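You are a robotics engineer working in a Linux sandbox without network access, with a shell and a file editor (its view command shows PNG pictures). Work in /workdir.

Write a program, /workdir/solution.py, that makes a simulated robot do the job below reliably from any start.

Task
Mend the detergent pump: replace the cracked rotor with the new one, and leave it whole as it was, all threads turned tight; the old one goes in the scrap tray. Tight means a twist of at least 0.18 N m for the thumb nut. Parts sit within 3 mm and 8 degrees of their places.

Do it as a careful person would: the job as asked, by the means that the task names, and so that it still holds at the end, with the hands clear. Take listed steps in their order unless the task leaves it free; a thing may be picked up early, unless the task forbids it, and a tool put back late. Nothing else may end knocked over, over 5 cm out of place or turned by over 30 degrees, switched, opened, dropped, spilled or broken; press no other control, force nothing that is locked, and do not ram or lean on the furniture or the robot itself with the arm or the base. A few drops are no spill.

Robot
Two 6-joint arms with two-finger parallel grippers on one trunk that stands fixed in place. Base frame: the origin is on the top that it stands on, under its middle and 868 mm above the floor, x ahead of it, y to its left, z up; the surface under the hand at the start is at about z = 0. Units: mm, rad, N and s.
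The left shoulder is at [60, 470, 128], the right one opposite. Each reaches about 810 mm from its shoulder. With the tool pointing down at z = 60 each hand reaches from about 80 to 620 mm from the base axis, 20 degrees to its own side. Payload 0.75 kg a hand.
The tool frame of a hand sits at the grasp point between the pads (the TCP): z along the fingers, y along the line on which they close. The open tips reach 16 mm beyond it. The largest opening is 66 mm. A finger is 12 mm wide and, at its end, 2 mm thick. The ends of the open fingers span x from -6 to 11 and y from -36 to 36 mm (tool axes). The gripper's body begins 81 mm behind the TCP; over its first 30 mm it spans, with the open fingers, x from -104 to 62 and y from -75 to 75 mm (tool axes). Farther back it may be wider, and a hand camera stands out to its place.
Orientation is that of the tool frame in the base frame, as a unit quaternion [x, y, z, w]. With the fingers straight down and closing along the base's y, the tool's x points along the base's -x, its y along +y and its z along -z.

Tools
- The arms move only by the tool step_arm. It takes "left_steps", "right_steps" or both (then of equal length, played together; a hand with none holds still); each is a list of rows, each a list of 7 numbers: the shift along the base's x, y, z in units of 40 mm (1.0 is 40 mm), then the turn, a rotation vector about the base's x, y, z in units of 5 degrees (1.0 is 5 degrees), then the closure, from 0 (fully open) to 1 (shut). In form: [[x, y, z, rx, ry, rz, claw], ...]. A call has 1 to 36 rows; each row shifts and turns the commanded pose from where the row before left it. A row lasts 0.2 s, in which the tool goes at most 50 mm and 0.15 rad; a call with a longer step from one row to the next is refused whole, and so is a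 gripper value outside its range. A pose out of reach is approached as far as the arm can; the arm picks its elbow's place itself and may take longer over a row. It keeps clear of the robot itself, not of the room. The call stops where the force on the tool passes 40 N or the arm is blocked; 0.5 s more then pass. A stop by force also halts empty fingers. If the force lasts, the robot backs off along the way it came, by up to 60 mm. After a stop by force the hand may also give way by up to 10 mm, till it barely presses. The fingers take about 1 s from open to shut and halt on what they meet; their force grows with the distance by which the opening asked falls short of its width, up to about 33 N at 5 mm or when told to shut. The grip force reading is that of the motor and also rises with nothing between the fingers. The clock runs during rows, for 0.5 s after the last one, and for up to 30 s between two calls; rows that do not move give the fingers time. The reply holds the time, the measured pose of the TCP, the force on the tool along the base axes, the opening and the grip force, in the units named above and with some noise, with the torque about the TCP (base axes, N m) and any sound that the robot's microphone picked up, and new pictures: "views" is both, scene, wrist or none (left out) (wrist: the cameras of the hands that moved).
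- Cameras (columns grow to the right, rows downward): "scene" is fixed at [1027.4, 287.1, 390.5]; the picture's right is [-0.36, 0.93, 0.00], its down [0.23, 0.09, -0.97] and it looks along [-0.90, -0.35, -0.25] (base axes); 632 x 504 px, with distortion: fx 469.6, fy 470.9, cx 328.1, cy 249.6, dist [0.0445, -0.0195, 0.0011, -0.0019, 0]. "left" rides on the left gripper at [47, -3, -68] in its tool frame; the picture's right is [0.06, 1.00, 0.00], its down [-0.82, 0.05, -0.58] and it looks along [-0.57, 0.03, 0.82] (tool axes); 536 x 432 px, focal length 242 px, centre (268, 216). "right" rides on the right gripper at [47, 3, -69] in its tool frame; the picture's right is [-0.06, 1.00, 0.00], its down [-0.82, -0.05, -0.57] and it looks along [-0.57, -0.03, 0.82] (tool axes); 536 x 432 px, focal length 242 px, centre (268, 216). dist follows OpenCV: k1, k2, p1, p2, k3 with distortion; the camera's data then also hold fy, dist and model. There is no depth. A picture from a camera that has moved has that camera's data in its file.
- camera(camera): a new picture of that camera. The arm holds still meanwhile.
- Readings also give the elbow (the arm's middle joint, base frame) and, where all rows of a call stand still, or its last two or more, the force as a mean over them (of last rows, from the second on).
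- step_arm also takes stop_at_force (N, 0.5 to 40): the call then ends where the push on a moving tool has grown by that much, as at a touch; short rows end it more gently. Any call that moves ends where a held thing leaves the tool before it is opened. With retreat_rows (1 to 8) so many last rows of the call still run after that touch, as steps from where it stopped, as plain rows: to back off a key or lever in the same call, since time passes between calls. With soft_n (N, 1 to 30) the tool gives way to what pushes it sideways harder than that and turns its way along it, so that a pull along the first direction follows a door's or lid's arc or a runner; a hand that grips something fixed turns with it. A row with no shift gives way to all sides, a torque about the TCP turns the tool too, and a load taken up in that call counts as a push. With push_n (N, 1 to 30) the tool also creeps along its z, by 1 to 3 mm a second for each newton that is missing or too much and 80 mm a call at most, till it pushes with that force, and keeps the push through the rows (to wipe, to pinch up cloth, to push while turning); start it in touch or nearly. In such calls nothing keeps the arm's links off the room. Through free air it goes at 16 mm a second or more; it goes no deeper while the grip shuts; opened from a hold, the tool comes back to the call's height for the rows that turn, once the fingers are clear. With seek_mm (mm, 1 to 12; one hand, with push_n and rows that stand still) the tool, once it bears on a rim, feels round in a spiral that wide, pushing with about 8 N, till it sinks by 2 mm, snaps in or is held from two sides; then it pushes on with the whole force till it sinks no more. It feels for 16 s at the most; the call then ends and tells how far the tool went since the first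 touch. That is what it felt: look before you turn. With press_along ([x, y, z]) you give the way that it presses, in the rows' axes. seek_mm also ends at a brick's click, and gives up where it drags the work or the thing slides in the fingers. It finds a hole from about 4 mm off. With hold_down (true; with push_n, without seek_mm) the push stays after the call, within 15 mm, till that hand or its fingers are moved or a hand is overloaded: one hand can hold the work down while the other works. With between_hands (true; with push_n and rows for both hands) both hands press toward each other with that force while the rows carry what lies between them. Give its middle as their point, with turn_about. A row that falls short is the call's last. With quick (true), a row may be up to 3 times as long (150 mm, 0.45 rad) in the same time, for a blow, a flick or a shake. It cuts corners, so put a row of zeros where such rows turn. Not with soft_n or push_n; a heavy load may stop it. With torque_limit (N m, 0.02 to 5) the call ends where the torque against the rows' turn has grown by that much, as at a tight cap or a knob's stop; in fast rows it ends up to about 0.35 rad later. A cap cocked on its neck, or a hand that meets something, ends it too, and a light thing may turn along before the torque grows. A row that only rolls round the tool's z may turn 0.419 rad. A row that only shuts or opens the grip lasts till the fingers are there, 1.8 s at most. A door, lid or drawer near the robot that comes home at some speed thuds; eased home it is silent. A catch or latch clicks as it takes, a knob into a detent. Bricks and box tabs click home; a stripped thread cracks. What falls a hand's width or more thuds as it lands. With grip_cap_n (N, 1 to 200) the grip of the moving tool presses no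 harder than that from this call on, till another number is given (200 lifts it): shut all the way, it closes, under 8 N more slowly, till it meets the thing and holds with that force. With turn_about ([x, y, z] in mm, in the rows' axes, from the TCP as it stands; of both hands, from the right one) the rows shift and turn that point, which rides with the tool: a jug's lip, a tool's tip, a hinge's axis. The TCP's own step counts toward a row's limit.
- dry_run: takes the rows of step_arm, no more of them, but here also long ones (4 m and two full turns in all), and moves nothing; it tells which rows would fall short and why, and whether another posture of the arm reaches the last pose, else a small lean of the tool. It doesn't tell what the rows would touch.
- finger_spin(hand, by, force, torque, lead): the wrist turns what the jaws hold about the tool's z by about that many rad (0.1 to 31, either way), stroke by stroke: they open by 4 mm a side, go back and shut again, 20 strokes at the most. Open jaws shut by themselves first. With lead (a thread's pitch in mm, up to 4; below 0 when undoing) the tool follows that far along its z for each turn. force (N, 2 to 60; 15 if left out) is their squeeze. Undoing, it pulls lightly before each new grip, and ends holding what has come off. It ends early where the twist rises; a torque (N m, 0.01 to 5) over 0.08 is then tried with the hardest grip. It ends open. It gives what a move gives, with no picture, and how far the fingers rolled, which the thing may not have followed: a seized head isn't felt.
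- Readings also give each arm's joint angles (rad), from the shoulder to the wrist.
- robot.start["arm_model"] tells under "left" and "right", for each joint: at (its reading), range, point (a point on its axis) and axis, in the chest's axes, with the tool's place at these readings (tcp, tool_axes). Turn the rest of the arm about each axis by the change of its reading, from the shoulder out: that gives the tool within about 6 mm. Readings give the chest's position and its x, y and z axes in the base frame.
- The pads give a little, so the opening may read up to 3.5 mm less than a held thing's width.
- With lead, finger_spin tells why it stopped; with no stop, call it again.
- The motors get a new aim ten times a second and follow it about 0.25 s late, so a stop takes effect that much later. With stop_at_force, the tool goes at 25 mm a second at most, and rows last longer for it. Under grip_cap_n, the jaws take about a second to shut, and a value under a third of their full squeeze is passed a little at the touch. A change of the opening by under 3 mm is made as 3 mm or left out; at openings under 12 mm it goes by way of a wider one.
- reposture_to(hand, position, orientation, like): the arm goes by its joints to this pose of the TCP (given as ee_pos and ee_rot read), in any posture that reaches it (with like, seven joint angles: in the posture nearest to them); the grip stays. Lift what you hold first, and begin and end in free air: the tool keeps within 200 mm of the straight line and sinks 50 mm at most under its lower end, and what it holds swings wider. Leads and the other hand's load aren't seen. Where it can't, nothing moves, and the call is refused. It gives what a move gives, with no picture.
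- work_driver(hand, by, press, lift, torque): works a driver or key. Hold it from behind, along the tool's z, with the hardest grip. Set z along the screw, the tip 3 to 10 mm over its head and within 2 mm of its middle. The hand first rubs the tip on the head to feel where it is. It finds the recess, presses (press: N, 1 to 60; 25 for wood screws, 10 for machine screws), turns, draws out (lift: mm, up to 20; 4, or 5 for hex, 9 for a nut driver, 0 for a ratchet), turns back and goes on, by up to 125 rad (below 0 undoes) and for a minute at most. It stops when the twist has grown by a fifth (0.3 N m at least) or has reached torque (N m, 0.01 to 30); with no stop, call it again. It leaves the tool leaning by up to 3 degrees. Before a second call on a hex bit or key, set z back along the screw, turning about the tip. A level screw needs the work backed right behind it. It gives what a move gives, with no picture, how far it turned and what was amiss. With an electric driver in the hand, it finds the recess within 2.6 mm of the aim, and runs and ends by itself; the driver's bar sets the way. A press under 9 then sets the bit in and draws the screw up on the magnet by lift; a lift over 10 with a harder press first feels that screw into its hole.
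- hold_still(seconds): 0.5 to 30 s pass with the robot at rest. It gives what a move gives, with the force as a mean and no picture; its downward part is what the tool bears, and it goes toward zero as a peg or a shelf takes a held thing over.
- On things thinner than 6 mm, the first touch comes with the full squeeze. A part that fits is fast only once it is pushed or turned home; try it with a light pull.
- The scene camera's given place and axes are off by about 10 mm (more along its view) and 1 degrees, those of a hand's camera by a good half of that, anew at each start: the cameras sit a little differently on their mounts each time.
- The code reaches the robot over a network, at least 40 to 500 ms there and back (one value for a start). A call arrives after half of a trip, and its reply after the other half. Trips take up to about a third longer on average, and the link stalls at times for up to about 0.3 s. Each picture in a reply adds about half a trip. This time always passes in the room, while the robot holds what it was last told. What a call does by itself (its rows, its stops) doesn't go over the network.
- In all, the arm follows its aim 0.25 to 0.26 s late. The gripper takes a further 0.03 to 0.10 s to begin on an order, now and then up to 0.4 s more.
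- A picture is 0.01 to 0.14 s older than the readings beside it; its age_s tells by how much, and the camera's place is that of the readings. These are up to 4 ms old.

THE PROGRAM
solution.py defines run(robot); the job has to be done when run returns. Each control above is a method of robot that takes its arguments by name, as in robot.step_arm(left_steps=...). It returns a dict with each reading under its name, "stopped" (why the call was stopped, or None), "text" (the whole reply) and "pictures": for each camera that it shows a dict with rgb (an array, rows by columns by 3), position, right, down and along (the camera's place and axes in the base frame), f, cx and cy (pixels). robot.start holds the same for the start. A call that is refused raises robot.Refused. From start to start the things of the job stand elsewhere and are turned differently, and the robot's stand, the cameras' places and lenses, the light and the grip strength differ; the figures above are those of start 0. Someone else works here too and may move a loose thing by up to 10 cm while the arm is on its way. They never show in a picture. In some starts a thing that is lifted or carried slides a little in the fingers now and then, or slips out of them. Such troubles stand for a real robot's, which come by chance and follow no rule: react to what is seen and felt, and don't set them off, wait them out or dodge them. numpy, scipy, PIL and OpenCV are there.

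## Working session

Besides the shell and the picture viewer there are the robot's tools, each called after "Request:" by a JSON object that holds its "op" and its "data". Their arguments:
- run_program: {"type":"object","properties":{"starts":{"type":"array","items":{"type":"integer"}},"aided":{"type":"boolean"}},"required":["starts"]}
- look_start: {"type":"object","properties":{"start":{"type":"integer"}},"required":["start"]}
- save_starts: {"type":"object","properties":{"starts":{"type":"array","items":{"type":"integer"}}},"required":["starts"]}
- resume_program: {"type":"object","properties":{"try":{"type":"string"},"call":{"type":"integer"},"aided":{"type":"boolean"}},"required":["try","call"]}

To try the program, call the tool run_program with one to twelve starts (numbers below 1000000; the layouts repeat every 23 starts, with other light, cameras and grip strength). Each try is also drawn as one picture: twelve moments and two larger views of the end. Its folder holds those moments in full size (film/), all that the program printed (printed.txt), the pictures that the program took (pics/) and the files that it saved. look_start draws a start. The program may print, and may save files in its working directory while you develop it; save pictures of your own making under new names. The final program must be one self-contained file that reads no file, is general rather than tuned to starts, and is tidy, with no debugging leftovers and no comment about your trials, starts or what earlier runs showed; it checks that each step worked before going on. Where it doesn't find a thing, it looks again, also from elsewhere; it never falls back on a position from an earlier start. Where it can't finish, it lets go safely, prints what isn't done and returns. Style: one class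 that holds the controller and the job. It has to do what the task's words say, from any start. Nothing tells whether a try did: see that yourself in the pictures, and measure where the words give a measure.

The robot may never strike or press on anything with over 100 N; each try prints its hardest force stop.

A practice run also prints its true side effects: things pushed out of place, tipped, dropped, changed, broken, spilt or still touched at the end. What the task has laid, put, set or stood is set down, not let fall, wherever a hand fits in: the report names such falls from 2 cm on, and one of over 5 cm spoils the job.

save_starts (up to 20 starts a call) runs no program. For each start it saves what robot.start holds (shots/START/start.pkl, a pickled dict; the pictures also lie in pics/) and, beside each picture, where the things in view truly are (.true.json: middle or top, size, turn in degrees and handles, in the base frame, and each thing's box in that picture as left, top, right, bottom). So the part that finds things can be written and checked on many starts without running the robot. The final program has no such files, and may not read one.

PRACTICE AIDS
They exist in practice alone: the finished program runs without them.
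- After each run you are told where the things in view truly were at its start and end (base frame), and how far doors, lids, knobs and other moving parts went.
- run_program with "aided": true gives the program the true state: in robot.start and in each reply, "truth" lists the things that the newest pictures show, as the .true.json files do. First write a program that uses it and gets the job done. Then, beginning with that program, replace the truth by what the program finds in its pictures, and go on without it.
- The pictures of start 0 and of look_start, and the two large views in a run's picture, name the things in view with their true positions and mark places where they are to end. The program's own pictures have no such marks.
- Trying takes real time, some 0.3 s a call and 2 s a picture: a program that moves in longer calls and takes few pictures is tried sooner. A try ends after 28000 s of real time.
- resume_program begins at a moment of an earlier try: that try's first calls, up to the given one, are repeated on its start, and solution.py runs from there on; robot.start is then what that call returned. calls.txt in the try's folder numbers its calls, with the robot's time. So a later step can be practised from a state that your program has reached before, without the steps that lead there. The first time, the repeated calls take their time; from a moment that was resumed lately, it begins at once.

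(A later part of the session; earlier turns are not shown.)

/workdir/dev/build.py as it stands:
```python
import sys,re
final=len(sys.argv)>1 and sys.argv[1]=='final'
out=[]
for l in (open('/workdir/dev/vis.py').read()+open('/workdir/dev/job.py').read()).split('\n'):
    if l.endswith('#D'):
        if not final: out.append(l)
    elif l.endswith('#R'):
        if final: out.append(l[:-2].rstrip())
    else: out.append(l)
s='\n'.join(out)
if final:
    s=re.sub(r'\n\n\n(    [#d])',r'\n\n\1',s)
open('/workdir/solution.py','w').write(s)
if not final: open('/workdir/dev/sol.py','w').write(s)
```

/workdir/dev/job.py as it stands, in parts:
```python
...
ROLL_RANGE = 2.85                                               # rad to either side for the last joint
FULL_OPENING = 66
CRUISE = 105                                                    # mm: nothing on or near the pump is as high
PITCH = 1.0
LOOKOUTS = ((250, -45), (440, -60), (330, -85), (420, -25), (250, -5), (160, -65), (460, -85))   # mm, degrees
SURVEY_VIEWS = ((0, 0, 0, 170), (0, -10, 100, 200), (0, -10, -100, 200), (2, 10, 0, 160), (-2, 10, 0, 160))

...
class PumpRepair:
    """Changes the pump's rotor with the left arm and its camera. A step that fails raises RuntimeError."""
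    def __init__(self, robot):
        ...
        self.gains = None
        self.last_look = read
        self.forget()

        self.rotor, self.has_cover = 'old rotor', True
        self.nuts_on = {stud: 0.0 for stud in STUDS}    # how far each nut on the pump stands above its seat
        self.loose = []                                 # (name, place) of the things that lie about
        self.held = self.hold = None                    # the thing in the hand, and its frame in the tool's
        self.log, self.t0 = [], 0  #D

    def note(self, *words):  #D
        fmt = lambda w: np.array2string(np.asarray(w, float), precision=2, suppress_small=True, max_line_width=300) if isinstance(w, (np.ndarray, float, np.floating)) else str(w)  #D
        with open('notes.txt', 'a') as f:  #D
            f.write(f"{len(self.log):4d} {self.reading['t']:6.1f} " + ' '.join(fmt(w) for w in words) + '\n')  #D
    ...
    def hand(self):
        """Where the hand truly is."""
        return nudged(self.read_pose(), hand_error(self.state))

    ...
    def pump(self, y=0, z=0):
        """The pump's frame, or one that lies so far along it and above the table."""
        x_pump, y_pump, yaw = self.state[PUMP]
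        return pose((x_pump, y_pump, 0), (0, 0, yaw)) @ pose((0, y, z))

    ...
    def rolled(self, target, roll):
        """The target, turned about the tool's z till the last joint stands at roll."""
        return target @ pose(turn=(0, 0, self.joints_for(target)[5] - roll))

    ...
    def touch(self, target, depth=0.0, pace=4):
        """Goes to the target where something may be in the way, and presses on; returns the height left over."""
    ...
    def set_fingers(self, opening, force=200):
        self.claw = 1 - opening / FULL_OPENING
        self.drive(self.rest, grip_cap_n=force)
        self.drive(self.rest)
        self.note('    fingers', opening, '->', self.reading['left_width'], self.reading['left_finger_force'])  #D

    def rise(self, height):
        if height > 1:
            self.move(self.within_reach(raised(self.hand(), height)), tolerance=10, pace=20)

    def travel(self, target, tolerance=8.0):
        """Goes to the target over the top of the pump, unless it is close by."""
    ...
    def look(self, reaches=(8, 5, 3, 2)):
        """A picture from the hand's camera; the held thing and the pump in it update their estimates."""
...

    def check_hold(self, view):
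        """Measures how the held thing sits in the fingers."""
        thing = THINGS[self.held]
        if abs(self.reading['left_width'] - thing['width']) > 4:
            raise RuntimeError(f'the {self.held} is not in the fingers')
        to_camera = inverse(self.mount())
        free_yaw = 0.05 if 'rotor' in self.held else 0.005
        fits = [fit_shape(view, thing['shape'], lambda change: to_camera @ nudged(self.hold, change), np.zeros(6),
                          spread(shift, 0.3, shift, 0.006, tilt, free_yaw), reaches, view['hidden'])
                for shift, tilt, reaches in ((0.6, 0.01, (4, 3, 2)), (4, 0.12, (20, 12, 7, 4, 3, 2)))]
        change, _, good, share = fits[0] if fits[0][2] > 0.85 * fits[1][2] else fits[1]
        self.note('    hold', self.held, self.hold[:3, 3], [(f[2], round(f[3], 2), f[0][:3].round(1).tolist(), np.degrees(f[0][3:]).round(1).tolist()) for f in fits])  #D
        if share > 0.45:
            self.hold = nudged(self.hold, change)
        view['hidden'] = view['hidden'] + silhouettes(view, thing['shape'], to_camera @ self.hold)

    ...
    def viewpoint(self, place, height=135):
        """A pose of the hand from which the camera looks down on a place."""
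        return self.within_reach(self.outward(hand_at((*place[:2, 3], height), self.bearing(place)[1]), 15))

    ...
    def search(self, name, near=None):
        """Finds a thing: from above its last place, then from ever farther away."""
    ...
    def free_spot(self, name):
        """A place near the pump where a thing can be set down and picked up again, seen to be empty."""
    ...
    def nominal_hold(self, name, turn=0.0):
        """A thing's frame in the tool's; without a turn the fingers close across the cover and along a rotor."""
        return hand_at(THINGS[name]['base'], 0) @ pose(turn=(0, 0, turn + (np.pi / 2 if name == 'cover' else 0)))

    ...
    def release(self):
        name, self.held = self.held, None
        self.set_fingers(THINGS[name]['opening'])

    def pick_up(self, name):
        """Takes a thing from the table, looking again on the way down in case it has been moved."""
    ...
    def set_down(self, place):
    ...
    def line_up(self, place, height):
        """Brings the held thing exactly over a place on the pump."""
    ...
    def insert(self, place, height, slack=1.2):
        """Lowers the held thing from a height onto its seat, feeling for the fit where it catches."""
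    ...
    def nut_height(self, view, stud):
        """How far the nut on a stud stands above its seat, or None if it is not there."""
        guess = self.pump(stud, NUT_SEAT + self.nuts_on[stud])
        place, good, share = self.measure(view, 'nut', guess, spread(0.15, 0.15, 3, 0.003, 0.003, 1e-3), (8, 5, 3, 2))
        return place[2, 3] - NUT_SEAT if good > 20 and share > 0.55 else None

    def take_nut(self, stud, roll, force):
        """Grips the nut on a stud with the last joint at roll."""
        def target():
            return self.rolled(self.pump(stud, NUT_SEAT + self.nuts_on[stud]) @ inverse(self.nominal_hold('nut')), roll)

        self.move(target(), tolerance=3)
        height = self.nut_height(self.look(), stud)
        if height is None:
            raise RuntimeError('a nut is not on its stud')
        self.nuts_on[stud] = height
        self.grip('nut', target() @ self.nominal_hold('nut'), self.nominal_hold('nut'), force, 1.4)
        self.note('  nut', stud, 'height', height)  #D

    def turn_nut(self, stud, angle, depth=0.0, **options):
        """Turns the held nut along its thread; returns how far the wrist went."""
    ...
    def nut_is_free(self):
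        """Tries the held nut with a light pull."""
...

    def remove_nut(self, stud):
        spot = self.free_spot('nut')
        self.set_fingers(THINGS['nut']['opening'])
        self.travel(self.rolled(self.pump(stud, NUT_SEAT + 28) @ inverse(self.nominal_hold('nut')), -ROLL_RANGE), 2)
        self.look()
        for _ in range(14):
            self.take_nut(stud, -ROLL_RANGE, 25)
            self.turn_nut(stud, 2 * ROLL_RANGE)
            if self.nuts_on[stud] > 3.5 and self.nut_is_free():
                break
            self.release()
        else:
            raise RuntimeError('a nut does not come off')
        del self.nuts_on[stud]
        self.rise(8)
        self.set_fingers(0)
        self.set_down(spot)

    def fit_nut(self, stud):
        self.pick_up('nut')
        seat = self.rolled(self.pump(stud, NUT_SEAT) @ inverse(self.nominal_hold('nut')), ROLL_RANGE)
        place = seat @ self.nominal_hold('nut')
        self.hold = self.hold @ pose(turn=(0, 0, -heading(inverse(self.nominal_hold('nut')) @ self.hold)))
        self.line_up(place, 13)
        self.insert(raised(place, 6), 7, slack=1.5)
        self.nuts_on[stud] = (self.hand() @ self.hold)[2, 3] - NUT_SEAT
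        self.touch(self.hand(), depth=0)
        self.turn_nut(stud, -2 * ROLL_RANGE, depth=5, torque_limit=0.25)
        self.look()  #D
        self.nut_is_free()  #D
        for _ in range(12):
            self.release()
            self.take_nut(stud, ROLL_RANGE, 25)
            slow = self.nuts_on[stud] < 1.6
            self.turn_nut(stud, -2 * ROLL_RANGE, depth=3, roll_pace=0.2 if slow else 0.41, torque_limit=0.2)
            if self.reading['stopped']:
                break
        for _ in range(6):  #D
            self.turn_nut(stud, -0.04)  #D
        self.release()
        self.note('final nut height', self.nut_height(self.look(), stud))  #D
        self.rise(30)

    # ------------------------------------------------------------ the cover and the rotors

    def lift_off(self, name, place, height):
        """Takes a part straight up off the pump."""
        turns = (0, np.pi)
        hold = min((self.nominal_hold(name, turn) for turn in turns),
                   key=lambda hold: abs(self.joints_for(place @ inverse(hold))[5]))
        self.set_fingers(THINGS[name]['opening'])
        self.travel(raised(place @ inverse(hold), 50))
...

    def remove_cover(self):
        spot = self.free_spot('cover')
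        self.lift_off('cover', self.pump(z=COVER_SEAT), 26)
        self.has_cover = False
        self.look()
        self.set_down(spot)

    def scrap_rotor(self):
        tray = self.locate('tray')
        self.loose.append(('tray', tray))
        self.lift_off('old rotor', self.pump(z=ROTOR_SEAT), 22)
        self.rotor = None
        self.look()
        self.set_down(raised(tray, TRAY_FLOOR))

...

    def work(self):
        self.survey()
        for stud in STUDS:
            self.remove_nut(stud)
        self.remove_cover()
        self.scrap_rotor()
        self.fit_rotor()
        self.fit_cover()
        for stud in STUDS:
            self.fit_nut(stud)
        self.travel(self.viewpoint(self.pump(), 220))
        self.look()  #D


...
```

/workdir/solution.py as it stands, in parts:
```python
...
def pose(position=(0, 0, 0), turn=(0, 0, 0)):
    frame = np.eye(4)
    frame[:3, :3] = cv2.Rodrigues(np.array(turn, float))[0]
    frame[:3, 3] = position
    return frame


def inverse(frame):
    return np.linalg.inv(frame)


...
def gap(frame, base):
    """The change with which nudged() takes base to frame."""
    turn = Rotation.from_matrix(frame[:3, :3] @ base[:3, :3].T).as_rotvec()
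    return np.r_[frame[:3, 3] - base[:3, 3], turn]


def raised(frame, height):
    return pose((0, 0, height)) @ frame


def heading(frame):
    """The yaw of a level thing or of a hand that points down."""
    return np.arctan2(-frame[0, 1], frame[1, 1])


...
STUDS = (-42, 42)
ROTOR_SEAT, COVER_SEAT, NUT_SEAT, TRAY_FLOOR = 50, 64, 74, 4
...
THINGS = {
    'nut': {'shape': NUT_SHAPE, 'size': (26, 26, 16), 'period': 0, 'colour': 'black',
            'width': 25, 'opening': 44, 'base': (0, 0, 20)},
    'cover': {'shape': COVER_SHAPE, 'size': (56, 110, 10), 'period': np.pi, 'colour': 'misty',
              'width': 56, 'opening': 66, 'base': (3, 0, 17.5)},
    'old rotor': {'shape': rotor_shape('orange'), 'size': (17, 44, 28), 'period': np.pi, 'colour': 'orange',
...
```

```bash
cd /workdir/dev && python3 - <<'EOF'
s=open('job.py').read()
def sub(a,b,new):
    global s
    i=s.index(a); k=s.index(b,i) if b else len(s); s=s[:i]+new+s[k:]
def rep(a,b,n=1):
    global s
    assert s.count(a)>=1,a
    s=s.replace(a,b)
rep("        self.log, self.t0","        self.lost = None                                # the name of a thing that has slipped out of the hand\n        self.log, self.t0")
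rep('''        if abs(self.reading['left_width'] - thing['width']) > 4:
''','''        if not self.holds():
''')
rep('''    def check_hold(self, view):''','''    def holds(self):
        return abs(self.reading['left_width'] - THINGS[self.held]['width']) < 4

    def check_hold(self, view):''')
rep('''    def remove_nut(self, stud):
''','''    def remove_nut(self, stud):
        if stud not in self.nuts_on:
            return
''')
rep('''    def remove_cover(self):
''','''    def remove_cover(self):
        if not self.has_cover:
            return
''')
rep('''        self.lift_off('old rotor', self.pump(z=ROTOR_SEAT), 22)
        self.rotor = None
        self.look()
''','''        if self.rotor:
            self.lift_off('old rotor', self.pump(z=ROTOR_SEAT), 22)
            self.rotor = None
            self.look()
        else:
            self.pick_up('old rotor')
''')
sub("    def fit_nut(","    # ------------------------------------------------------------ the cover",'''    def start_nut(self, stud):
        self.pick_up('nut')
        seat = self.rolled(self.pump(stud, NUT_SEAT) @ inverse(self.nominal_hold('nut')), ROLL_RANGE)
        place = seat @ self.nominal_hold('nut')
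        self.hold = self.hold @ pose(turn=(0, 0, -heading(inverse(self.nominal_hold('nut')) @ self.hold)))
        self.line_up(place, 13)
        self.insert(raised(place, 6), 7, slack=1.5)
        self.nuts_on[stud] = (self.hand() @ self.hold)[2, 3] - NUT_SEAT
        self.touch(self.hand(), depth=0)
        self.turn_nut(stud, -2 * ROLL_RANGE, depth=5, torque_limit=0.25)
        self.look()  #D
        self.nut_is_free()  #D
        self.release()

    def fit_nut(self, stud):
        if stud not in self.nuts_on:
            self.start_nut(stud)
        else:
            self.go_over_nut(stud, ROLL_RANGE)
        for _ in range(12):
            self.take_nut(stud, ROLL_RANGE, 25)
            slow = self.nuts_on[stud] < 1.6
            self.turn_nut(stud, -2 * ROLL_RANGE, depth=3, roll_pace=0.2 if slow else 0.41, torque_limit=0.2)
            if self.reading['stopped']:
                break
            self.release()
        for _ in range(6):  #D
            self.turn_nut(stud, -0.025)  #D
        self.release()
        self.note('final nut height', self.nut_height(self.look(), stud))  #D
        self.rise(30)

''')
rep('''        self.set_fingers(THINGS['nut']['opening'])
        self.travel(self.rolled(self.pump(stud, NUT_SEAT + 28) @ inverse(self.nominal_hold('nut')), -ROLL_RANGE), 2)
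        self.look()
''','''        self.go_over_nut(stud, -ROLL_RANGE)
''')
rep('''    def take_nut(''','''    def go_over_nut(self, stud, roll):
        self.set_fingers(THINGS['nut']['opening'])
        self.travel(self.rolled(self.pump(stud, NUT_SEAT + 28) @ inverse(self.nominal_hold('nut')), roll), 3)
        self.look()

    def take_nut(''')
sub("    def work(self):",None,'''    # ------------------------------------------------------------ the job

    def clear_hand(self):
        """Lifts the hand clear; sets down what it still holds, and finds what it has lost."""
        if self.held and not self.holds():
            self.held, self.lost = None, self.held
        on_stud = any(np.linalg.norm(gap(self.hand(), self.pump(stud, NUT_SEAT + 22))[:3]) < 12 for stud in self.nuts_on)
        if self.held == 'nut' and on_stud:
            self.release()
        elif not self.held and self.claw == 1:
            self.set_fingers(min(self.reading['left_width'] + 14, FULL_OPENING))
        self.rise(CRUISE + 30 - self.hand()[2, 3])
        if self.lost:
            self.set_fingers(FULL_OPENING)
            self.loose.append((self.lost, self.search(self.lost, self.hand())))
            self.lost = None
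        if self.held:
            self.set_down(self.free_spot(self.held))

    def attempt(self, step, *arguments):
        """Runs a step till it works; returns None then, else why it failed the last time."""
        reason = None
        for _ in range(TRIES):
            try:
                if reason:
                    self.clear_hand()
                self.note('STEP', step.__name__, *arguments)  #D
                step(*arguments)
                return None
            except (RuntimeError, self.robot.Refused) as error:
                reason = str(error)
                self.note('FAILED', step.__name__, reason)  #D
                print(f"{len(self.log)} {self.reading['t']:.0f}s {step.__name__}: {reason[:60]}")  #D
        return reason

    def work(self):
        steps = [('find the parts', self.survey),
                 ('take off the first nut', self.remove_nut, STUDS[0]),
                 ('take off the second nut', self.remove_nut, STUDS[1]),
                 ('take off the cover', self.remove_cover),
                 ('put the cracked rotor in the tray', self.scrap_rotor),
                 ('fit the new rotor', self.fit_rotor),
                 ('fit the cover', self.fit_cover),
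                 ('tighten the first nut', self.fit_nut, STUDS[0]),
                 ('tighten the second nut', self.fit_nut, STUDS[1])]
        for index, (_, *step) in enumerate(steps):
            reason = self.attempt(*step)
            if reason:
                print(f"Not done: {'; '.join(words for words, *_ in steps[index:])} ({reason}).")
                return
        self.travel(self.viewpoint(self.pump(), 220))
        self.look()  #D


def run(robot):
    job = PumpRepair(robot)  #D
    try:  #D
        job.work()  #D
    except Exception:  #D
        import traceback; job.note(traceback.format_exc()); print(traceback.format_exc().strip().split('\\n')[-1])  #D
    import pickle; pickle.dump(dict(log=job.log, start={k: v for k, v in robot.start.items() if k != 'pictures'}, mount=job.given_mount, gains=job.gains), open('log.pkl', 'wb'))  #D
    PumpRepair(robot).work()  #R
''')
rep("PITCH = 1.0\n","PITCH = 1.0\nTRIES = 3\n")
open('job.py','w').write(s)
EOF
python3 build.py && python3 -m pyflakes ../solution.py
```

```text
python3.13: No module named pyflakes
```

Request:
{"op": "run_program", "data": {"starts": [4,2,6,9,7,13], "aided": true}}

```text
start 4: the program ran to its end; ended at 974 s after 544 calls; force stops 0; side effects: none; picture: runs/013_start4/film.png
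truly, at the start (base frame, mm): new rotor middle [250.0, 60.0, 14.0], turned -118.0 degrees; pump cover middle [270.0, 220.0, 69.0], turned -90.0 degrees; thumb nut middle [270.0, 262.0, 82.0], turned -90.0 degrees; thumb nut middle [270.0, 178.0, 82.0], turned -90.0 degrees; cracked rotor middle [270.0, 220.0, 64.0], turned -90.0 degrees; scrap tray top [260.0, 390.0, 4.0], turned -90.0 degrees; scrap tray middle [260.0, 390.0, 13.0], turned -90.0 degrees; belt switch middle [509.0, 385.0, 73.0], turned to 0.0 degrees (shut 0.0, open 50.0); large wooden board middle [554.0, -413.0, 6.0], turned -90.0 degrees; main switch middle [509.0, 446.0, 73.0], turned to 0.0 degrees (shut 0.0, open 90.0); green wash button middle [509.0, 329.0, 68.0], slid to -0.0 (shut 0.0, open 4.0); red stop button middle [509.0, 287.0, 68.0], slid to -0.0 (shut 0.0, open 4.0); fork middle [540.0, -271.0, 25.0], turned 68.0 degrees; fork middle [591.0, -252.0, 22.0], turned 144.0 degrees
truly, at the end (base frame, mm): new rotor middle [270.0, 220.0, 64.0], turned -90.0 degrees; pump cover middle [270.0, 220.0, 69.0], turned -91.0 degrees; thumb nut middle [270.0, 262.0, 82.0], turned -131.0 degrees; thumb nut middle [270.0, 178.0, 82.0], turned -172.0 degrees; cracked rotor middle [260.0, 391.0, 18.0], turned -61.0 degrees; large wooden board middle [554.0, -413.0, 6.0], turned -90.0 degrees; scrap tray middle [260.0, 390.0, 13.0], turned -90.0 degrees; red stop button middle [509.0, 287.0, 68.0], slid to -0.0 (shut 0.0, open 4.0); green wash button middle [509.0, 329.0, 68.0], slid to -0.0 (shut 0.0, open 4.0); fork middle [540.0, -271.0, 25.0], turned 68.0 degrees; fork middle [591.0, -252.0, 22.0], turned 144.0 degrees
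truly, parts that move: belt switch turns from 0 (shut) to 50 (open) degrees: 0 at the start, 0 to 0 on the way, 0 at the end; main switch turns from 0 (shut) to 90 (open) degrees: 0 at the start, 0 to 0 on the way, 0 at the end; green wash button slides from 0 (shut) to 4 (open) mm: -0 at the start, -0 to -0 on the way, -0 at the end; red stop button slides from 0 (shut) to 4 (open) mm: -0 at the start, -0 to -0 on the way, -0 at the end

start 2: the program ran to its end; ended at 339 s after 245 calls; force stops 1, the hardest at 44 N; side effects: head cover is still touched; picture: runs/013_start2/film.png
truly, at the start (base frame, mm): new rotor middle [342.0, 42.0, 14.0], turned -177.0 degrees; pump cover middle [320.0, 320.0, 69.0], turned -90.0 degrees; thumb nut middle [320.0, 362.0, 82.0], turned -90.0 degrees; thumb nut middle [320.0, 278.0, 82.0], turned -90.0 degrees; cracked rotor middle [320.0, 320.0, 64.0], turned -90.0 degrees; scrap tray top [380.0, 201.0, 4.0], turned -175.0 degrees; large wooden board middle [604.0, -313.0, 6.0], turned -90.0 degrees; scrap tray middle [380.0, 201.0, 13.0], turned -175.0 degrees; fork middle [590.0, -171.0, 25.0], turned 68.0 degrees; red stop button middle [559.0, 387.0, 68.0], slid to -0.0 (shut 0.0, open 4.0); green wash button middle [559.0, 429.0, 68.0], slid to -0.0 (shut 0.0, open 4.0); fork middle [641.0, -152.0, 22.0], turned 144.0 degrees; belt switch middle [559.0, 485.0, 73.0], turned to 0.0 degrees (shut 0.0, open 50.0)
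truly, at the end (base frame, mm): new rotor middle [342.0, 42.0, 14.0], turned -177.0 degrees; pump cover middle [314.0, 321.0, 78.0], turned -98.0 degrees; thumb nut middle [424.0, 320.0, 8.0], turned 39.0 degrees; thumb nut middle [214.0, 323.0, 8.0], turned 24.0 degrees; cracked rotor middle [317.0, 320.0, 69.0], turned -90.0 degrees; scrap tray top [380.0, 201.0, 4.0], turned -175.0 degrees; scrap tray middle [380.0, 201.0, 13.0], turned -175.0 degrees; red stop button middle [559.0, 387.0, 68.0], slid to -0.0 (shut 0.0, open 4.0); green wash button middle [559.0, 429.0, 68.0], slid to -0.0 (shut 0.0, open 4.0); large wooden board middle [604.0, -313.0, 6.0], turned -90.0 degrees; fork middle [590.0, -171.0, 25.0], turned 68.0 degrees; fork middle [641.0, -152.0, 22.0], turned 144.0 degrees
truly, parts that move: red stop button slides from 0 (shut) to 4 (open) mm: -0 at the start, -0 to -0 on the way, -0 at the end; green wash button slides from 0 (shut) to 4 (open) mm: -0 at the start, -0 to -0 on the way, -0 at the end; belt switch turns from 0 (shut) to 50 (open) degrees: 0 at the start, 0 to 0 on the way, 0 at the end; main switch turns from 0 (shut) to 90 (open) degrees: 0 at the start, 0 to 0 on the way, 0 at the end
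216 299s remove_cover: the arm was stopped: stopped in row 8 (left hand): the force
230 319s remove_cover: the hand met something
245 339s remove_cover: the hand met something
Not done: take off the cover; put the cracked rotor in the tray; fit the new rotor; fit the cover; tighten the first nut; tighten the second nut (the hand met something).

start 6: the program ran to its end; ended at 846 s after 544 calls; force stops 0; side effects: none; picture: runs/013_start6/film.png
truly, at the start (base frame, mm): new rotor middle [99.0, 55.0, 14.0], turned -144.0 degrees; pump cover middle [170.0, 220.0, 69.0], turned -90.0 degrees; thumb nut middle [170.0, 262.0, 82.0], turned -90.0 degrees; thumb nut middle [170.0, 178.0, 82.0], turned -90.0 degrees; cracked rotor middle [170.0, 220.0, 64.0], turned -90.0 degrees; scrap tray top [81.0, 269.0, 4.0], turned -92.0 degrees; large wooden board middle [454.0, -413.0, 6.0], turned -90.0 degrees; belt switch middle [409.0, 385.0, 73.0], turned to 0.0 degrees (shut 0.0, open 50.0); main switch middle [409.0, 446.0, 73.0], turned to 0.0 degrees (shut 0.0, open 90.0); fork middle [440.0, -271.0, 25.0], turned 68.0 degrees; green wash button middle [409.0, 329.0, 68.0], slid to -0.0 (shut 0.0, open 4.0); red stop button middle [409.0, 287.0, 68.0], slid to -0.0 (shut 0.0, open 4.0); fork middle [491.0, -252.0, 22.0], turned 144.0 degrees; scrap tray middle [81.0, 269.0, 13.0], turned -92.0 degrees
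truly, at the end (base frame, mm): new rotor middle [170.0, 220.0, 64.0], turned -92.0 degrees; pump cover middle [170.0, 220.0, 69.0], turned -90.0 degrees; thumb nut middle [170.0, 262.0, 82.0], turned 37.0 degrees; thumb nut middle [170.0, 178.0, 82.0], turned 18.0 degrees; cracked rotor middle [79.0, 267.0, 18.0], turned -122.0 degrees; scrap tray top [81.0, 268.0, 4.0], turned -92.0 degrees; large wooden board middle [454.0, -413.0, 6.0], turned -90.0 degrees; scrap tray middle [81.0, 268.0, 13.0], turned -92.0 degrees; fork middle [440.0, -271.0, 25.0], turned 68.0 degrees; red stop button middle [409.0, 287.0, 68.0], slid to -0.0 (shut 0.0, open 4.0); green wash button middle [409.0, 329.0, 68.0], slid to -0.0 (shut 0.0, open 4.0); fork middle [491.0, -252.0, 22.0], turned 144.0 degrees; belt switch middle [409.0, 385.0, 73.0], turned to 0.0 degrees (shut 0.0, open 50.0); main switch middle [409.0, 446.0, 73.0], turned to 0.0 degrees (shut 0.0, open 90.0)
truly, parts that move: belt switch turns from 0 (shut) to 50 (open) degrees: 0 at the start, 0 to 0 on the way, 0 at the end; main switch turns from 0 (shut) to 90 (open) degrees: 0 at the start, 0 to 0 on the way, 0 at the end; green wash button slides from 0 (shut) to 4 (open) mm: -0 at the start, -0 to -0 on the way, -0 at the end; red stop button slides from 0 (shut) to 4 (open) mm: -0 at the start, -0 to -0 on the way, -0 at the end
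270 433s fit_rotor: the new rotor has been moved

start 9: the program ran to its end; ended at 65 s after 36 calls; force stops 0; side effects: none; picture: runs/013_start9/film.png
truly, at the start (base frame, mm): new rotor middle [181.0, 102.0, 14.0], turned -171.0 degrees; pump cover middle [270.0, 220.0, 69.0], turned -90.0 degrees; thumb nut middle [270.0, 262.0, 82.0], turned -90.0 degrees; thumb nut middle [270.0, 178.0, 82.0], turned -90.0 degrees; cracked rotor middle [270.0, 220.0, 64.0], turned -90.0 degrees; scrap tray top [359.0, 232.0, 4.0], turned 94.0 degrees; large wooden board middle [554.0, -413.0, 6.0], turned -90.0 degrees; fork middle [540.0, -271.0, 25.0], turned 68.0 degrees; fork middle [591.0, -252.0, 22.0], turned 144.0 degrees; scrap tray middle [359.0, 232.0, 13.0], turned 94.0 degrees; belt switch middle [509.0, 385.0, 73.0], turned to 0.0 degrees (shut 0.0, open 50.0); green wash button middle [509.0, 329.0, 68.0], slid to -0.0 (shut 0.0, open 4.0); red stop button middle [509.0, 287.0, 68.0], slid to -0.0 (shut 0.0, open 4.0); main switch middle [509.0, 446.0, 73.0], turned to 0.0 degrees (shut 0.0, open 90.0)
truly, at the end (base frame, mm): new rotor middle [181.0, 102.0, 14.0], turned -171.0 degrees; pump cover middle [270.0, 220.0, 69.0], turned -90.0 degrees; thumb nut middle [270.0, 262.0, 82.0], turned -90.0 degrees; thumb nut middle [270.0, 178.0, 82.0], turned -90.0 degrees; cracked rotor middle [270.0, 220.0, 64.0], turned -90.0 degrees; scrap tray top [359.0, 232.0, 4.0], turned 94.0 degrees; scrap tray middle [359.0, 232.0, 13.0], turned 94.0 degrees; large wooden board middle [554.0, -413.0, 6.0], turned -90.0 degrees; red stop button middle [509.0, 287.0, 68.0], slid to -0.0 (shut 0.0, open 4.0); green wash button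 middle [509.0, 329.0, 68.0], slid to -0.0 (shut 0.0, open 4.0); fork middle [540.0, -271.0, 25.0], turned 68.0 degrees; fork middle [591.0, -252.0, 22.0], turned 144.0 degrees
truly, parts that move: belt switch turns from 0 (shut) to 50 (open) degrees: 0 at the start, 0 to 0 on the way, 0 at the end; green wash button slides from 0 (shut) to 4 (open) mm: -0 at the start, -0 to -0 on the way, -0 at the end; red stop button slides from 0 (shut) to 4 (open) mm: -0 at the start, -0 to -0 on the way, -0 at the end; main switch turns from 0 (shut) to 90 (open) degrees: 0 at the start, 0 to 0 on the way, 0 at the end
12 21s survey: the pump was not seen well enough
24 43s survey: the pump was not seen well enough
36 65s survey: the pump was not seen well enough
Not done: find the parts; take off the first nut; take off the second nut; take off the cover; put the cracked rotor in the tray; fit the new rotor; fit the cover; tighten the first nut; tighten the second nut (the pump was not seen well enough).

start 7: the program ran to its end; ended at 365 s after 239 calls; force stops 0; side effects: none; picture: runs/013_start7/film.png
truly, at the start (base frame, mm): new rotor middle [253.0, 294.0, 14.0], turned -74.0 degrees; pump cover middle [170.0, 270.0, 69.0], turned -90.0 degrees; thumb nut middle [170.0, 312.0, 82.0], turned -90.0 degrees; thumb nut middle [170.0, 228.0, 82.0], turned -90.0 degrees; cracked rotor middle [170.0, 270.0, 64.0], turned -90.0 degrees; scrap tray top [103.0, 146.0, 4.0], turned 171.0 degrees; large wooden board middle [454.0, -363.0, 6.0], turned -90.0 degrees; belt switch middle [409.0, 435.0, 73.0], turned to 0.0 degrees (shut 0.0, open 50.0); main switch middle [409.0, 496.0, 73.0], turned to 0.0 degrees (shut 0.0, open 90.0);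 green wash button middle [409.0, 379.0, 68.0], slid to -0.0 (shut 0.0, open 4.0); red stop button middle [409.0, 337.0, 68.0], slid to -0.0 (shut 0.0, open 4.0); fork middle [440.0, -221.0, 25.0], turned 68.0 degrees; fork middle [491.0, -202.0, 22.0], turned 144.0 degrees
truly, at the end (base frame, mm): new rotor middle [253.0, 294.0, 14.0], turned -74.0 degrees; pump cover middle [170.0, 270.0, 69.0], turned -90.0 degrees; thumb nut middle [274.0, 226.0, 8.0], turned 12.0 degrees; cracked rotor middle [170.0, 270.0, 64.0], turned -90.0 degrees; scrap tray top [103.0, 146.0, 4.0], turned 171.0 degrees; large wooden board middle [454.0, -363.0, 6.0], turned -90.0 degrees; scrap tray middle [103.0, 146.0, 13.0], turned 171.0 degrees; red stop button middle [409.0, 337.0, 68.0], slid to -0.0 (shut 0.0, open 4.0); fork middle [440.0, -221.0, 25.0], turned 68.0 degrees; fork middle [491.0, -202.0, 22.0], turned 144.0 degrees; green wash button middle [409.0, 379.0, 68.0], slid to -0.0 (shut 0.0, open 4.0); belt switch middle [409.0, 435.0, 73.0], turned to 0.0 degrees (shut 0.0, open 50.0)
truly, parts that move: belt switch turns from 0 (shut) to 50 (open) degrees: 0 at the start, 0 to 0 on the way, 0 at the end; main switch turns from 0 (shut) to 90 (open) degrees: 0 at the start, 0 to 0 on the way, 0 at the end; green wash button slides from 0 (shut) to 4 (open) mm: -0 at the start, -0 to -0 on the way, -0 at the end; red stop button slides from 0 (shut) to 4 (open) mm: -0 at the start, -0 to -0 on the way, -0 at the end
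215 322s remove_cover: there is no room for the cover
227 343s remove_cover: there is no room for the cover
239 365s remove_cover: there is no room for the cover
Not done: take off the cover; put the cracked rotor in the tray; fit the new rotor; fit the cover; tighten the first nut; tighten the second nut (there is no room for the cover).

start 13: the program ran to its end; ended at 61 s after 36 calls; force stops 0; side effects: none; picture: runs/013_start13/film.png
truly, at the start (base frame, mm): new rotor middle [330.0, 114.0, 14.0], turned 147.0 degrees; pump cover middle [270.0, 270.0, 69.0], turned -90.0 degrees; thumb nut middle [270.0, 312.0, 82.0], turned -90.0 degrees; thumb nut middle [270.0, 228.0, 82.0], turned -90.0 degrees; cracked rotor middle [270.0, 270.0, 64.0], turned -90.0 degrees; scrap tray top [213.0, 143.0, 4.0], turned -98.0 degrees; large wooden board middle [554.0, -363.0, 6.0], turned -90.0 degrees; red stop button middle [509.0, 337.0, 68.0], slid to -0.0 (shut 0.0, open 4.0); green wash button middle [509.0, 379.0, 68.0], slid to -0.0 (shut 0.0, open 4.0); belt switch middle [509.0, 435.0, 73.0], turned to 0.0 degrees (shut 0.0, open 50.0); fork middle [540.0, -221.0, 25.0], turned 68.0 degrees; main switch middle [509.0, 496.0, 73.0], turned to 0.0 degrees (shut 0.0, open 90.0); scrap tray middle [213.0, 143.0, 13.0], turned -98.0 degrees; fork middle [591.0, -202.0, 22.0], turned 144.0 degrees
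truly, at the end (base frame, mm): new rotor middle [330.0, 114.0, 14.0], turned 147.0 degrees; pump cover middle [270.0, 270.0, 69.0], turned -90.0 degrees; thumb nut middle [270.0, 312.0, 82.0], turned -90.0 degrees; thumb nut middle [270.0, 228.0, 82.0], turned -90.0 degrees; cracked rotor middle [270.0, 270.0, 64.0], turned -90.0 degrees; scrap tray top [213.0, 143.0, 4.0], turned -98.0 degrees; scrap tray middle [213.0, 143.0, 13.0], turned -98.0 degrees; large wooden board middle [554.0, -363.0, 6.0], turned -90.0 degrees; fork middle [540.0, -221.0, 25.0], turned 68.0 degrees; fork middle [591.0, -202.0, 22.0], turned 144.0 degrees
truly, parts that move: red stop button slides from 0 (shut) to 4 (open) mm: -0 at the start, -0 to -0 on the way, -0 at the end; green wash button slides from 0 (shut) to 4 (open) mm: -0 at the start, -0 to -0 on the way, -0 at the end; belt switch turns from 0 (shut) to 50 (open) degrees: 0 at the start, 0 to 0 on the way, 0 at the end; main switch turns from 0 (shut) to 90 (open) degrees: 0 at the start, 0 to 0 on the way, 0 at the end
12 19s survey: the pump was not seen well enough
24 40s survey: the pump was not seen well enough
36 61s survey: the pump was not seen well enough
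Not done: find the parts; take off the first nut; take off the second nut; take off the cover; put the cracked rotor in the tray; fit the new rotor; fit the cover; tighten the first nut; tighten the second nut (the pump was not seen well enough).
```

```bash
cd /workdir; for s in 9 13; do grep -v move runs/013_start$s/notes.txt | cut -c1-190 | head -10; done; echo; grep -h surveyed runs/013_*/notes.txt; echo; awk '$1>=203 && $1<=231' runs/013_start2/notes.txt | cut -c1-215
```

```text
   0    0.0 STEP survey
   2    2.9 camera [-4.63 -3.83 10.92] [ 0.07  0.23 -0.16] 0.9
   2    2.9 spot [(42, 0.23), (47, 0.25), (40, 0.22), (46, 0.23), (186, 0.89), (54, 0.27), (52, 0.25), (53, 0.25)]
   4    6.1     pump 314 0.9 err [ 0.03 -0.26 -1.98] [ 2.25 -2.66 -0.09] hand [ -2.13   1.18 163.02   0.49  -0.71 -53.02]
   6    9.2     pump 67 0.25 err [ 0.23  0.33 -1.81] [ 2.39 -2.63 -0.38] hand [ 75.93  68.91 197.79   0.25   0.29 -54.09]
   8   12.8     pump 50 0.19 err [0.7  0.48 0.81] [ 2.36 -2.74 -0.43] hand [-85.81 -49.26 201.71  -0.01  -0.22 -54.26]
  10   16.7     pump 290 0.94 err [-0.88  0.45 -2.1 ] [ 2.56 -2.94  0.13] hand [  5.34   8.36 158.6    0.38  -0.39  60.94]
  12   20.9     pump 293 0.87 err [-0.4  -0.45 -2.25] [ 2.2  -3.31 -0.59] hand [  -9.71   -4.79  160.05   -0.48   -0.48 -169.78]
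  12   20.9 FAILED survey the pump was not seen well enough
  12   20.9 STEP survey
   0    0.0 STEP survey
   2    2.6 camera [ 14.64  -1.67 -12.1 ] [ 0.    0.24 -0.16] 0.97
   2    2.6 spot [(49, 0.26), (51, 0.24), (44, 0.21), (48, 0.22), (134, 0.63), (47, 0.22), (57, 0.27), (44, 0.21)]
   4    5.5     pump 216 0.7 err [-1.55  0.36  1.01] [-0.37  0.79 10.41] hand [ -1.9    2.09 165.91   0.27  -0.33 -32.62]
   6    8.5     pump 37 0.14 err [-0.9  -0.31  1.67] [-0.43  0.89 11.53] hand [ 73.32  69.78 199.67   0.21   0.27 -50.81]
   8   11.9     pump 23 0.11 err [0.09 0.03 1.62] [-0.37  0.69  9.05] hand [-86.12 -51.05 200.52   0.14  -0.16 -53.85]
  10   15.4     pump 313 0.96 err [-3.39  0.93  0.83] [ 0.62 -0.96  8.15] hand [  3.32   9.96 162.23   0.5   -2.08  60.05]
  12   19.4     pump 245 0.78 err [-2.37 -0.56  0.65] [-0.14 -2.01  6.54] hand [  -8.11   -4.59  157.25   -0.5    -0.77 -165.06]
  12   19.4 FAILED survey the pump was not seen well enough
  12   19.4 STEP survey

  20   30.0 surveyed [317.25 317.23] -0.12 mount [-3.75  4.1   4.62] [0.23 1.17 0.69] const [ 0.   -0.    0.65] [1.24 1.62 2.7 ]
  12   23.7 surveyed [266.96 218.89] -0.82 mount [3.46 8.58 3.41] [-0.24  0.15  0.08] const [-0.   -0.   -0.75] [ 1.57 -0.98 -0.81]
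  12   20.5 surveyed [169.87 220.54] -0.2 mount [-0.86 -2.86  6.73] [ 0.31  0.04 -0.12] const [ 0.   -0.    1.75] [-0.05  0.2  -4.98]
  13   19.9 surveyed [170.29 273.04] -0.69 mount [ 5.81 -2.67 -5.03] [ 0.01 -0.11  0.11] const [-0.   0.  -0.8] [-0.18 -1.03 -0.79]

 204  284.4     fingers 0 -> 24.5 32.2
 205  285.2       move [  5.41  39.94 123.55  -0.78  -1.5  143.86] miss [ 0.5  -0.7   0.09] [-0.08  0.14  0.11] lag [-0.41  2.15 -7.66  1.4  -9.28  3.27] F [-0.5, -0.3, -2.2]
 206  286.6       move [ 76.56  12.06 123.55  -0.     0.14 149.94] miss [-0.4   1.03 -1.31] [0.09 0.21 0.05] lag [ 0.83  1.23 -9.23  1.56 -9.19  3.92] F [-2.5, 0.1, 0.0]
 207  287.9       move [104.23   0.47  53.55  -0.     0.14 149.94] miss [ 0.86 -2.02  0.59] [-0.29 -0.41  0.16] lag [-0.8   1.96 -9.09 -0.1  -4.99  1.48] F [-0.2, 0.2, 0.2]
 208  288.7     hold nut [ 0.94  0.   18.55] [(46, np.float64(0.84), [0.1, 0.0, -0.0], [0.0, -0.2, -0.0]), (45, np.float64(0.82), [-0.7, 0.0, 0.6], [0.0, -1.7, 0.0])]
 208  288.7     pump 60 0.39 err [-1.84  0.03  0.76] [1.28 1.61 2.66] hand [104.21  -0.68  53.86   0.05   0.15 150.01]
 209  290.2       move [104.14   0.57  27.5   -0.12  -0.02 149.94] miss [-1.14  0.51 -0.93] [-0.09  0.19 -0.13] lag [  0.06   2.06 -11.5   -2.11  -4.32   4.9 ] F [0.0, -0.4, 1.2]
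 210  291.1     hold nut [ 1.    0.03 18.5 ] [(49, np.float64(0.89), [-0.0, 0.0, -0.0], [-0.0, -0.2, -0.0]), (49, np.float64(0.89), [-0.6, 0.0, 0.4], [-0.0, -1.3, 0.0])]
 210  291.1     pump 38 0.54 err [-1.71 -0.35  0.96] [1.23 1.62 2.7 ] hand [100.64   1.23  26.96  -0.03   0.52 150.06]
 211  292.8     touch [104.15   0.59  16.97  -0.2   -0.16 149.94] 2 miss [-0.21 -0.05  2.49] [0.01 0.02 0.11] F [-3.6, 1.6, 17.5]
 212  294.0     touch [103.94   0.54  19.46  -0.19  -0.14 150.05] 0. miss [0.1 0.  0.3] [0. 0. 0.] F [-2.2, -0.3, 4.0]
 214  295.9     fingers 44 -> 44.4 0.
 215  297.1       move [104.14   0.54  59.66  -0.19  -0.14 150.05] miss [ 1.1  0.1 -3.2] [0.39 0.61 0.25] lag [ 0.06 -6.87 -5.37 -0.11 -8.91  1.15] F [-0.2, -0.8, -1.7]
 215  297.1 STEP remove_cover
 216  299.4    !! stopped in row 8 (left hand): the force on the tool passed its limit at 44 N (the readings are from after the stop); the commanded pose is now the measured one ['stops so far: 1, the hardest at 44 
 216  299.4 FAILED remove_cover the arm was stopped: stopped in row 8 (left hand): the force on the tool passed its limit at 44 N (the readings are from after the stop); the commanded pose is now the measured one
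 217  301.3    !! None ['stops so far: 1, the hardest at 44 N']
 217  301.3       move [-76.46  77.81 135.    -1.77  -4.49 151.08] miss [ 7.23 -3.96  4.16] [-0.54 -1.76  0.44] lag [-4.7  -9.08  2.8  -0.11  0.09 -7.85] F [1.7, -1.6, 0.4]
 217  301.3 STEP remove_cover
 218  305.1    !! None ['stops so far: 1, the hardest at 44 N']
 218  305.1       move [ -97.34 -117.9   170.     -0.     -0.    -59.3 ] miss [5.73 0.1  6.46] [ 2.1   1.41 -0.16] lag [  4.3  -18.08  11.8   -0.44  -8.91   1.15] F [-0.9, 1.7, -1.2]
 219  305.9    !! None ['stops so far: 1, the hardest at 44 N']
 219  305.9     pump 26 0.15 err [0.14 0.51 1.26] [1.29 1.56 2.68] hand [ -89.46 -118.62  176.86    1.75    1.32  -59.46]
 220  308.4    !! None ['stops so far: 1, the hardest at 44 N']
 220  308.4       move [ 15.   149.88 170.    -0.    -0.    -0.47] miss [-3.34 -4.11  4.38] [-0.06  1.62  0.1 ] lag [ -4.7  -20.89  20.8   -0.02 -17.91  -7.85] F [-2.1, 0.3, -1.0]
 221  309.2    !! None ['stops so far: 1, the hardest at 44 N']
 221  309.2     pump 141 0.62 err [-2.12 -2.4   1.3 ] [0.91 1.71 2.61] hand [ 12.31 145.1  173.8   -0.5    1.59  -0.56]
 221  309.2     bare 1. 15612
 221  309.2 spot for cover [ -0. 150.   0.  -0.   0.  90.]
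 222  310.3    !! None ['stops so far: 1, the hardest at 44 N']
 223  311.1    !! None ['stops so far: 1, the hardest at 44 N']
 223  311.1     fingers 66 -> 66. 0.
 224  313.3    !! None ['stops so far: 1, the hardest at 44 N']
 224  313.3       move [  0.   -3.  131.5   0.    0.  -90. ] miss [-0.37  5.17 -1.9 ] [ 2.18  0.95 -0.21] lag [ -6.54 -29.05  25.44   8.98 -26.91 -13.59] F [-1.1, 1.3, -0.6]
 225  314.1    !! None ['stops so far: 1, the hardest at 44 N']
 225  314.1     pump 137 0.43 err [-0.73  0.77  0.46] [1.21 1.53 2.67] hand [  2.92   2.45 129.26   1.61   0.35 -90.13]
 226  315.1    !! None ['stops so far: 1, the hardest at 44 N']
 226  315.1       move [  0.   -3.  103.5   0.    0.  -90. ] miss [3.4  1.64 3.82] [ 0.99  0.05 -0.21] lag [ -6.15 -32.87  34.44  17.98 -35.91 -15.43] F [-0.2, 0.7, 1.0]
 227  315.9    !! None ['stops so far: 1, the hardest at 44 N']
 227  315.9       move [  0.   -3.  103.5   0.    0.  -90. ] miss [1.1  0.04 2.02] [ 0.26 -0.05  0.12] lag [ -6.15 -33.3   39.4   21.05 -41.26 -18.7 ] F [1.5, -1.5, 1.1]
 228  316.7    !! None ['stops so far: 1, the hardest at 44 N']
 228  316.7       move [  0.   -3.  103.5   0.    0.  -90. ] miss [0.6  0.64 0.02] [ 0.19 -0.3   0.12] lag [ -6.58 -33.3   38.53  24.72 -39.36 -22.09] F [0.9, -1.1, 0.3]
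 229  317.5    !! None ['stops so far: 1, the hardest at 44 N']
 229  317.5     pump 90 0.33 err [-0.69 -0.04  0.41] [1.23 1.61 2.62] hand [ -1.34  -1.48 103.01   0.33   0.24 -89.93]
 230  319.0    !! None ['stops so far: 1, the hardest at 44 N']
 230  319.0 FAILED remove_cover the hand met something
 231  320.4    !! None ['stops so far: 1, the hardest at 44 N']
 231  320.4       move [  0.64  -4.5  135.    -0.66  -0.73 -89.62] miss [-0.5  -0.1   0.08] [0.32 0.01 0.24] lag [ -6.58 -33.57  39.04  24.72 -41.25 -28.59] F [0.1, -0.8, -1.0]
 231  320.4 STEP remove_cover
```

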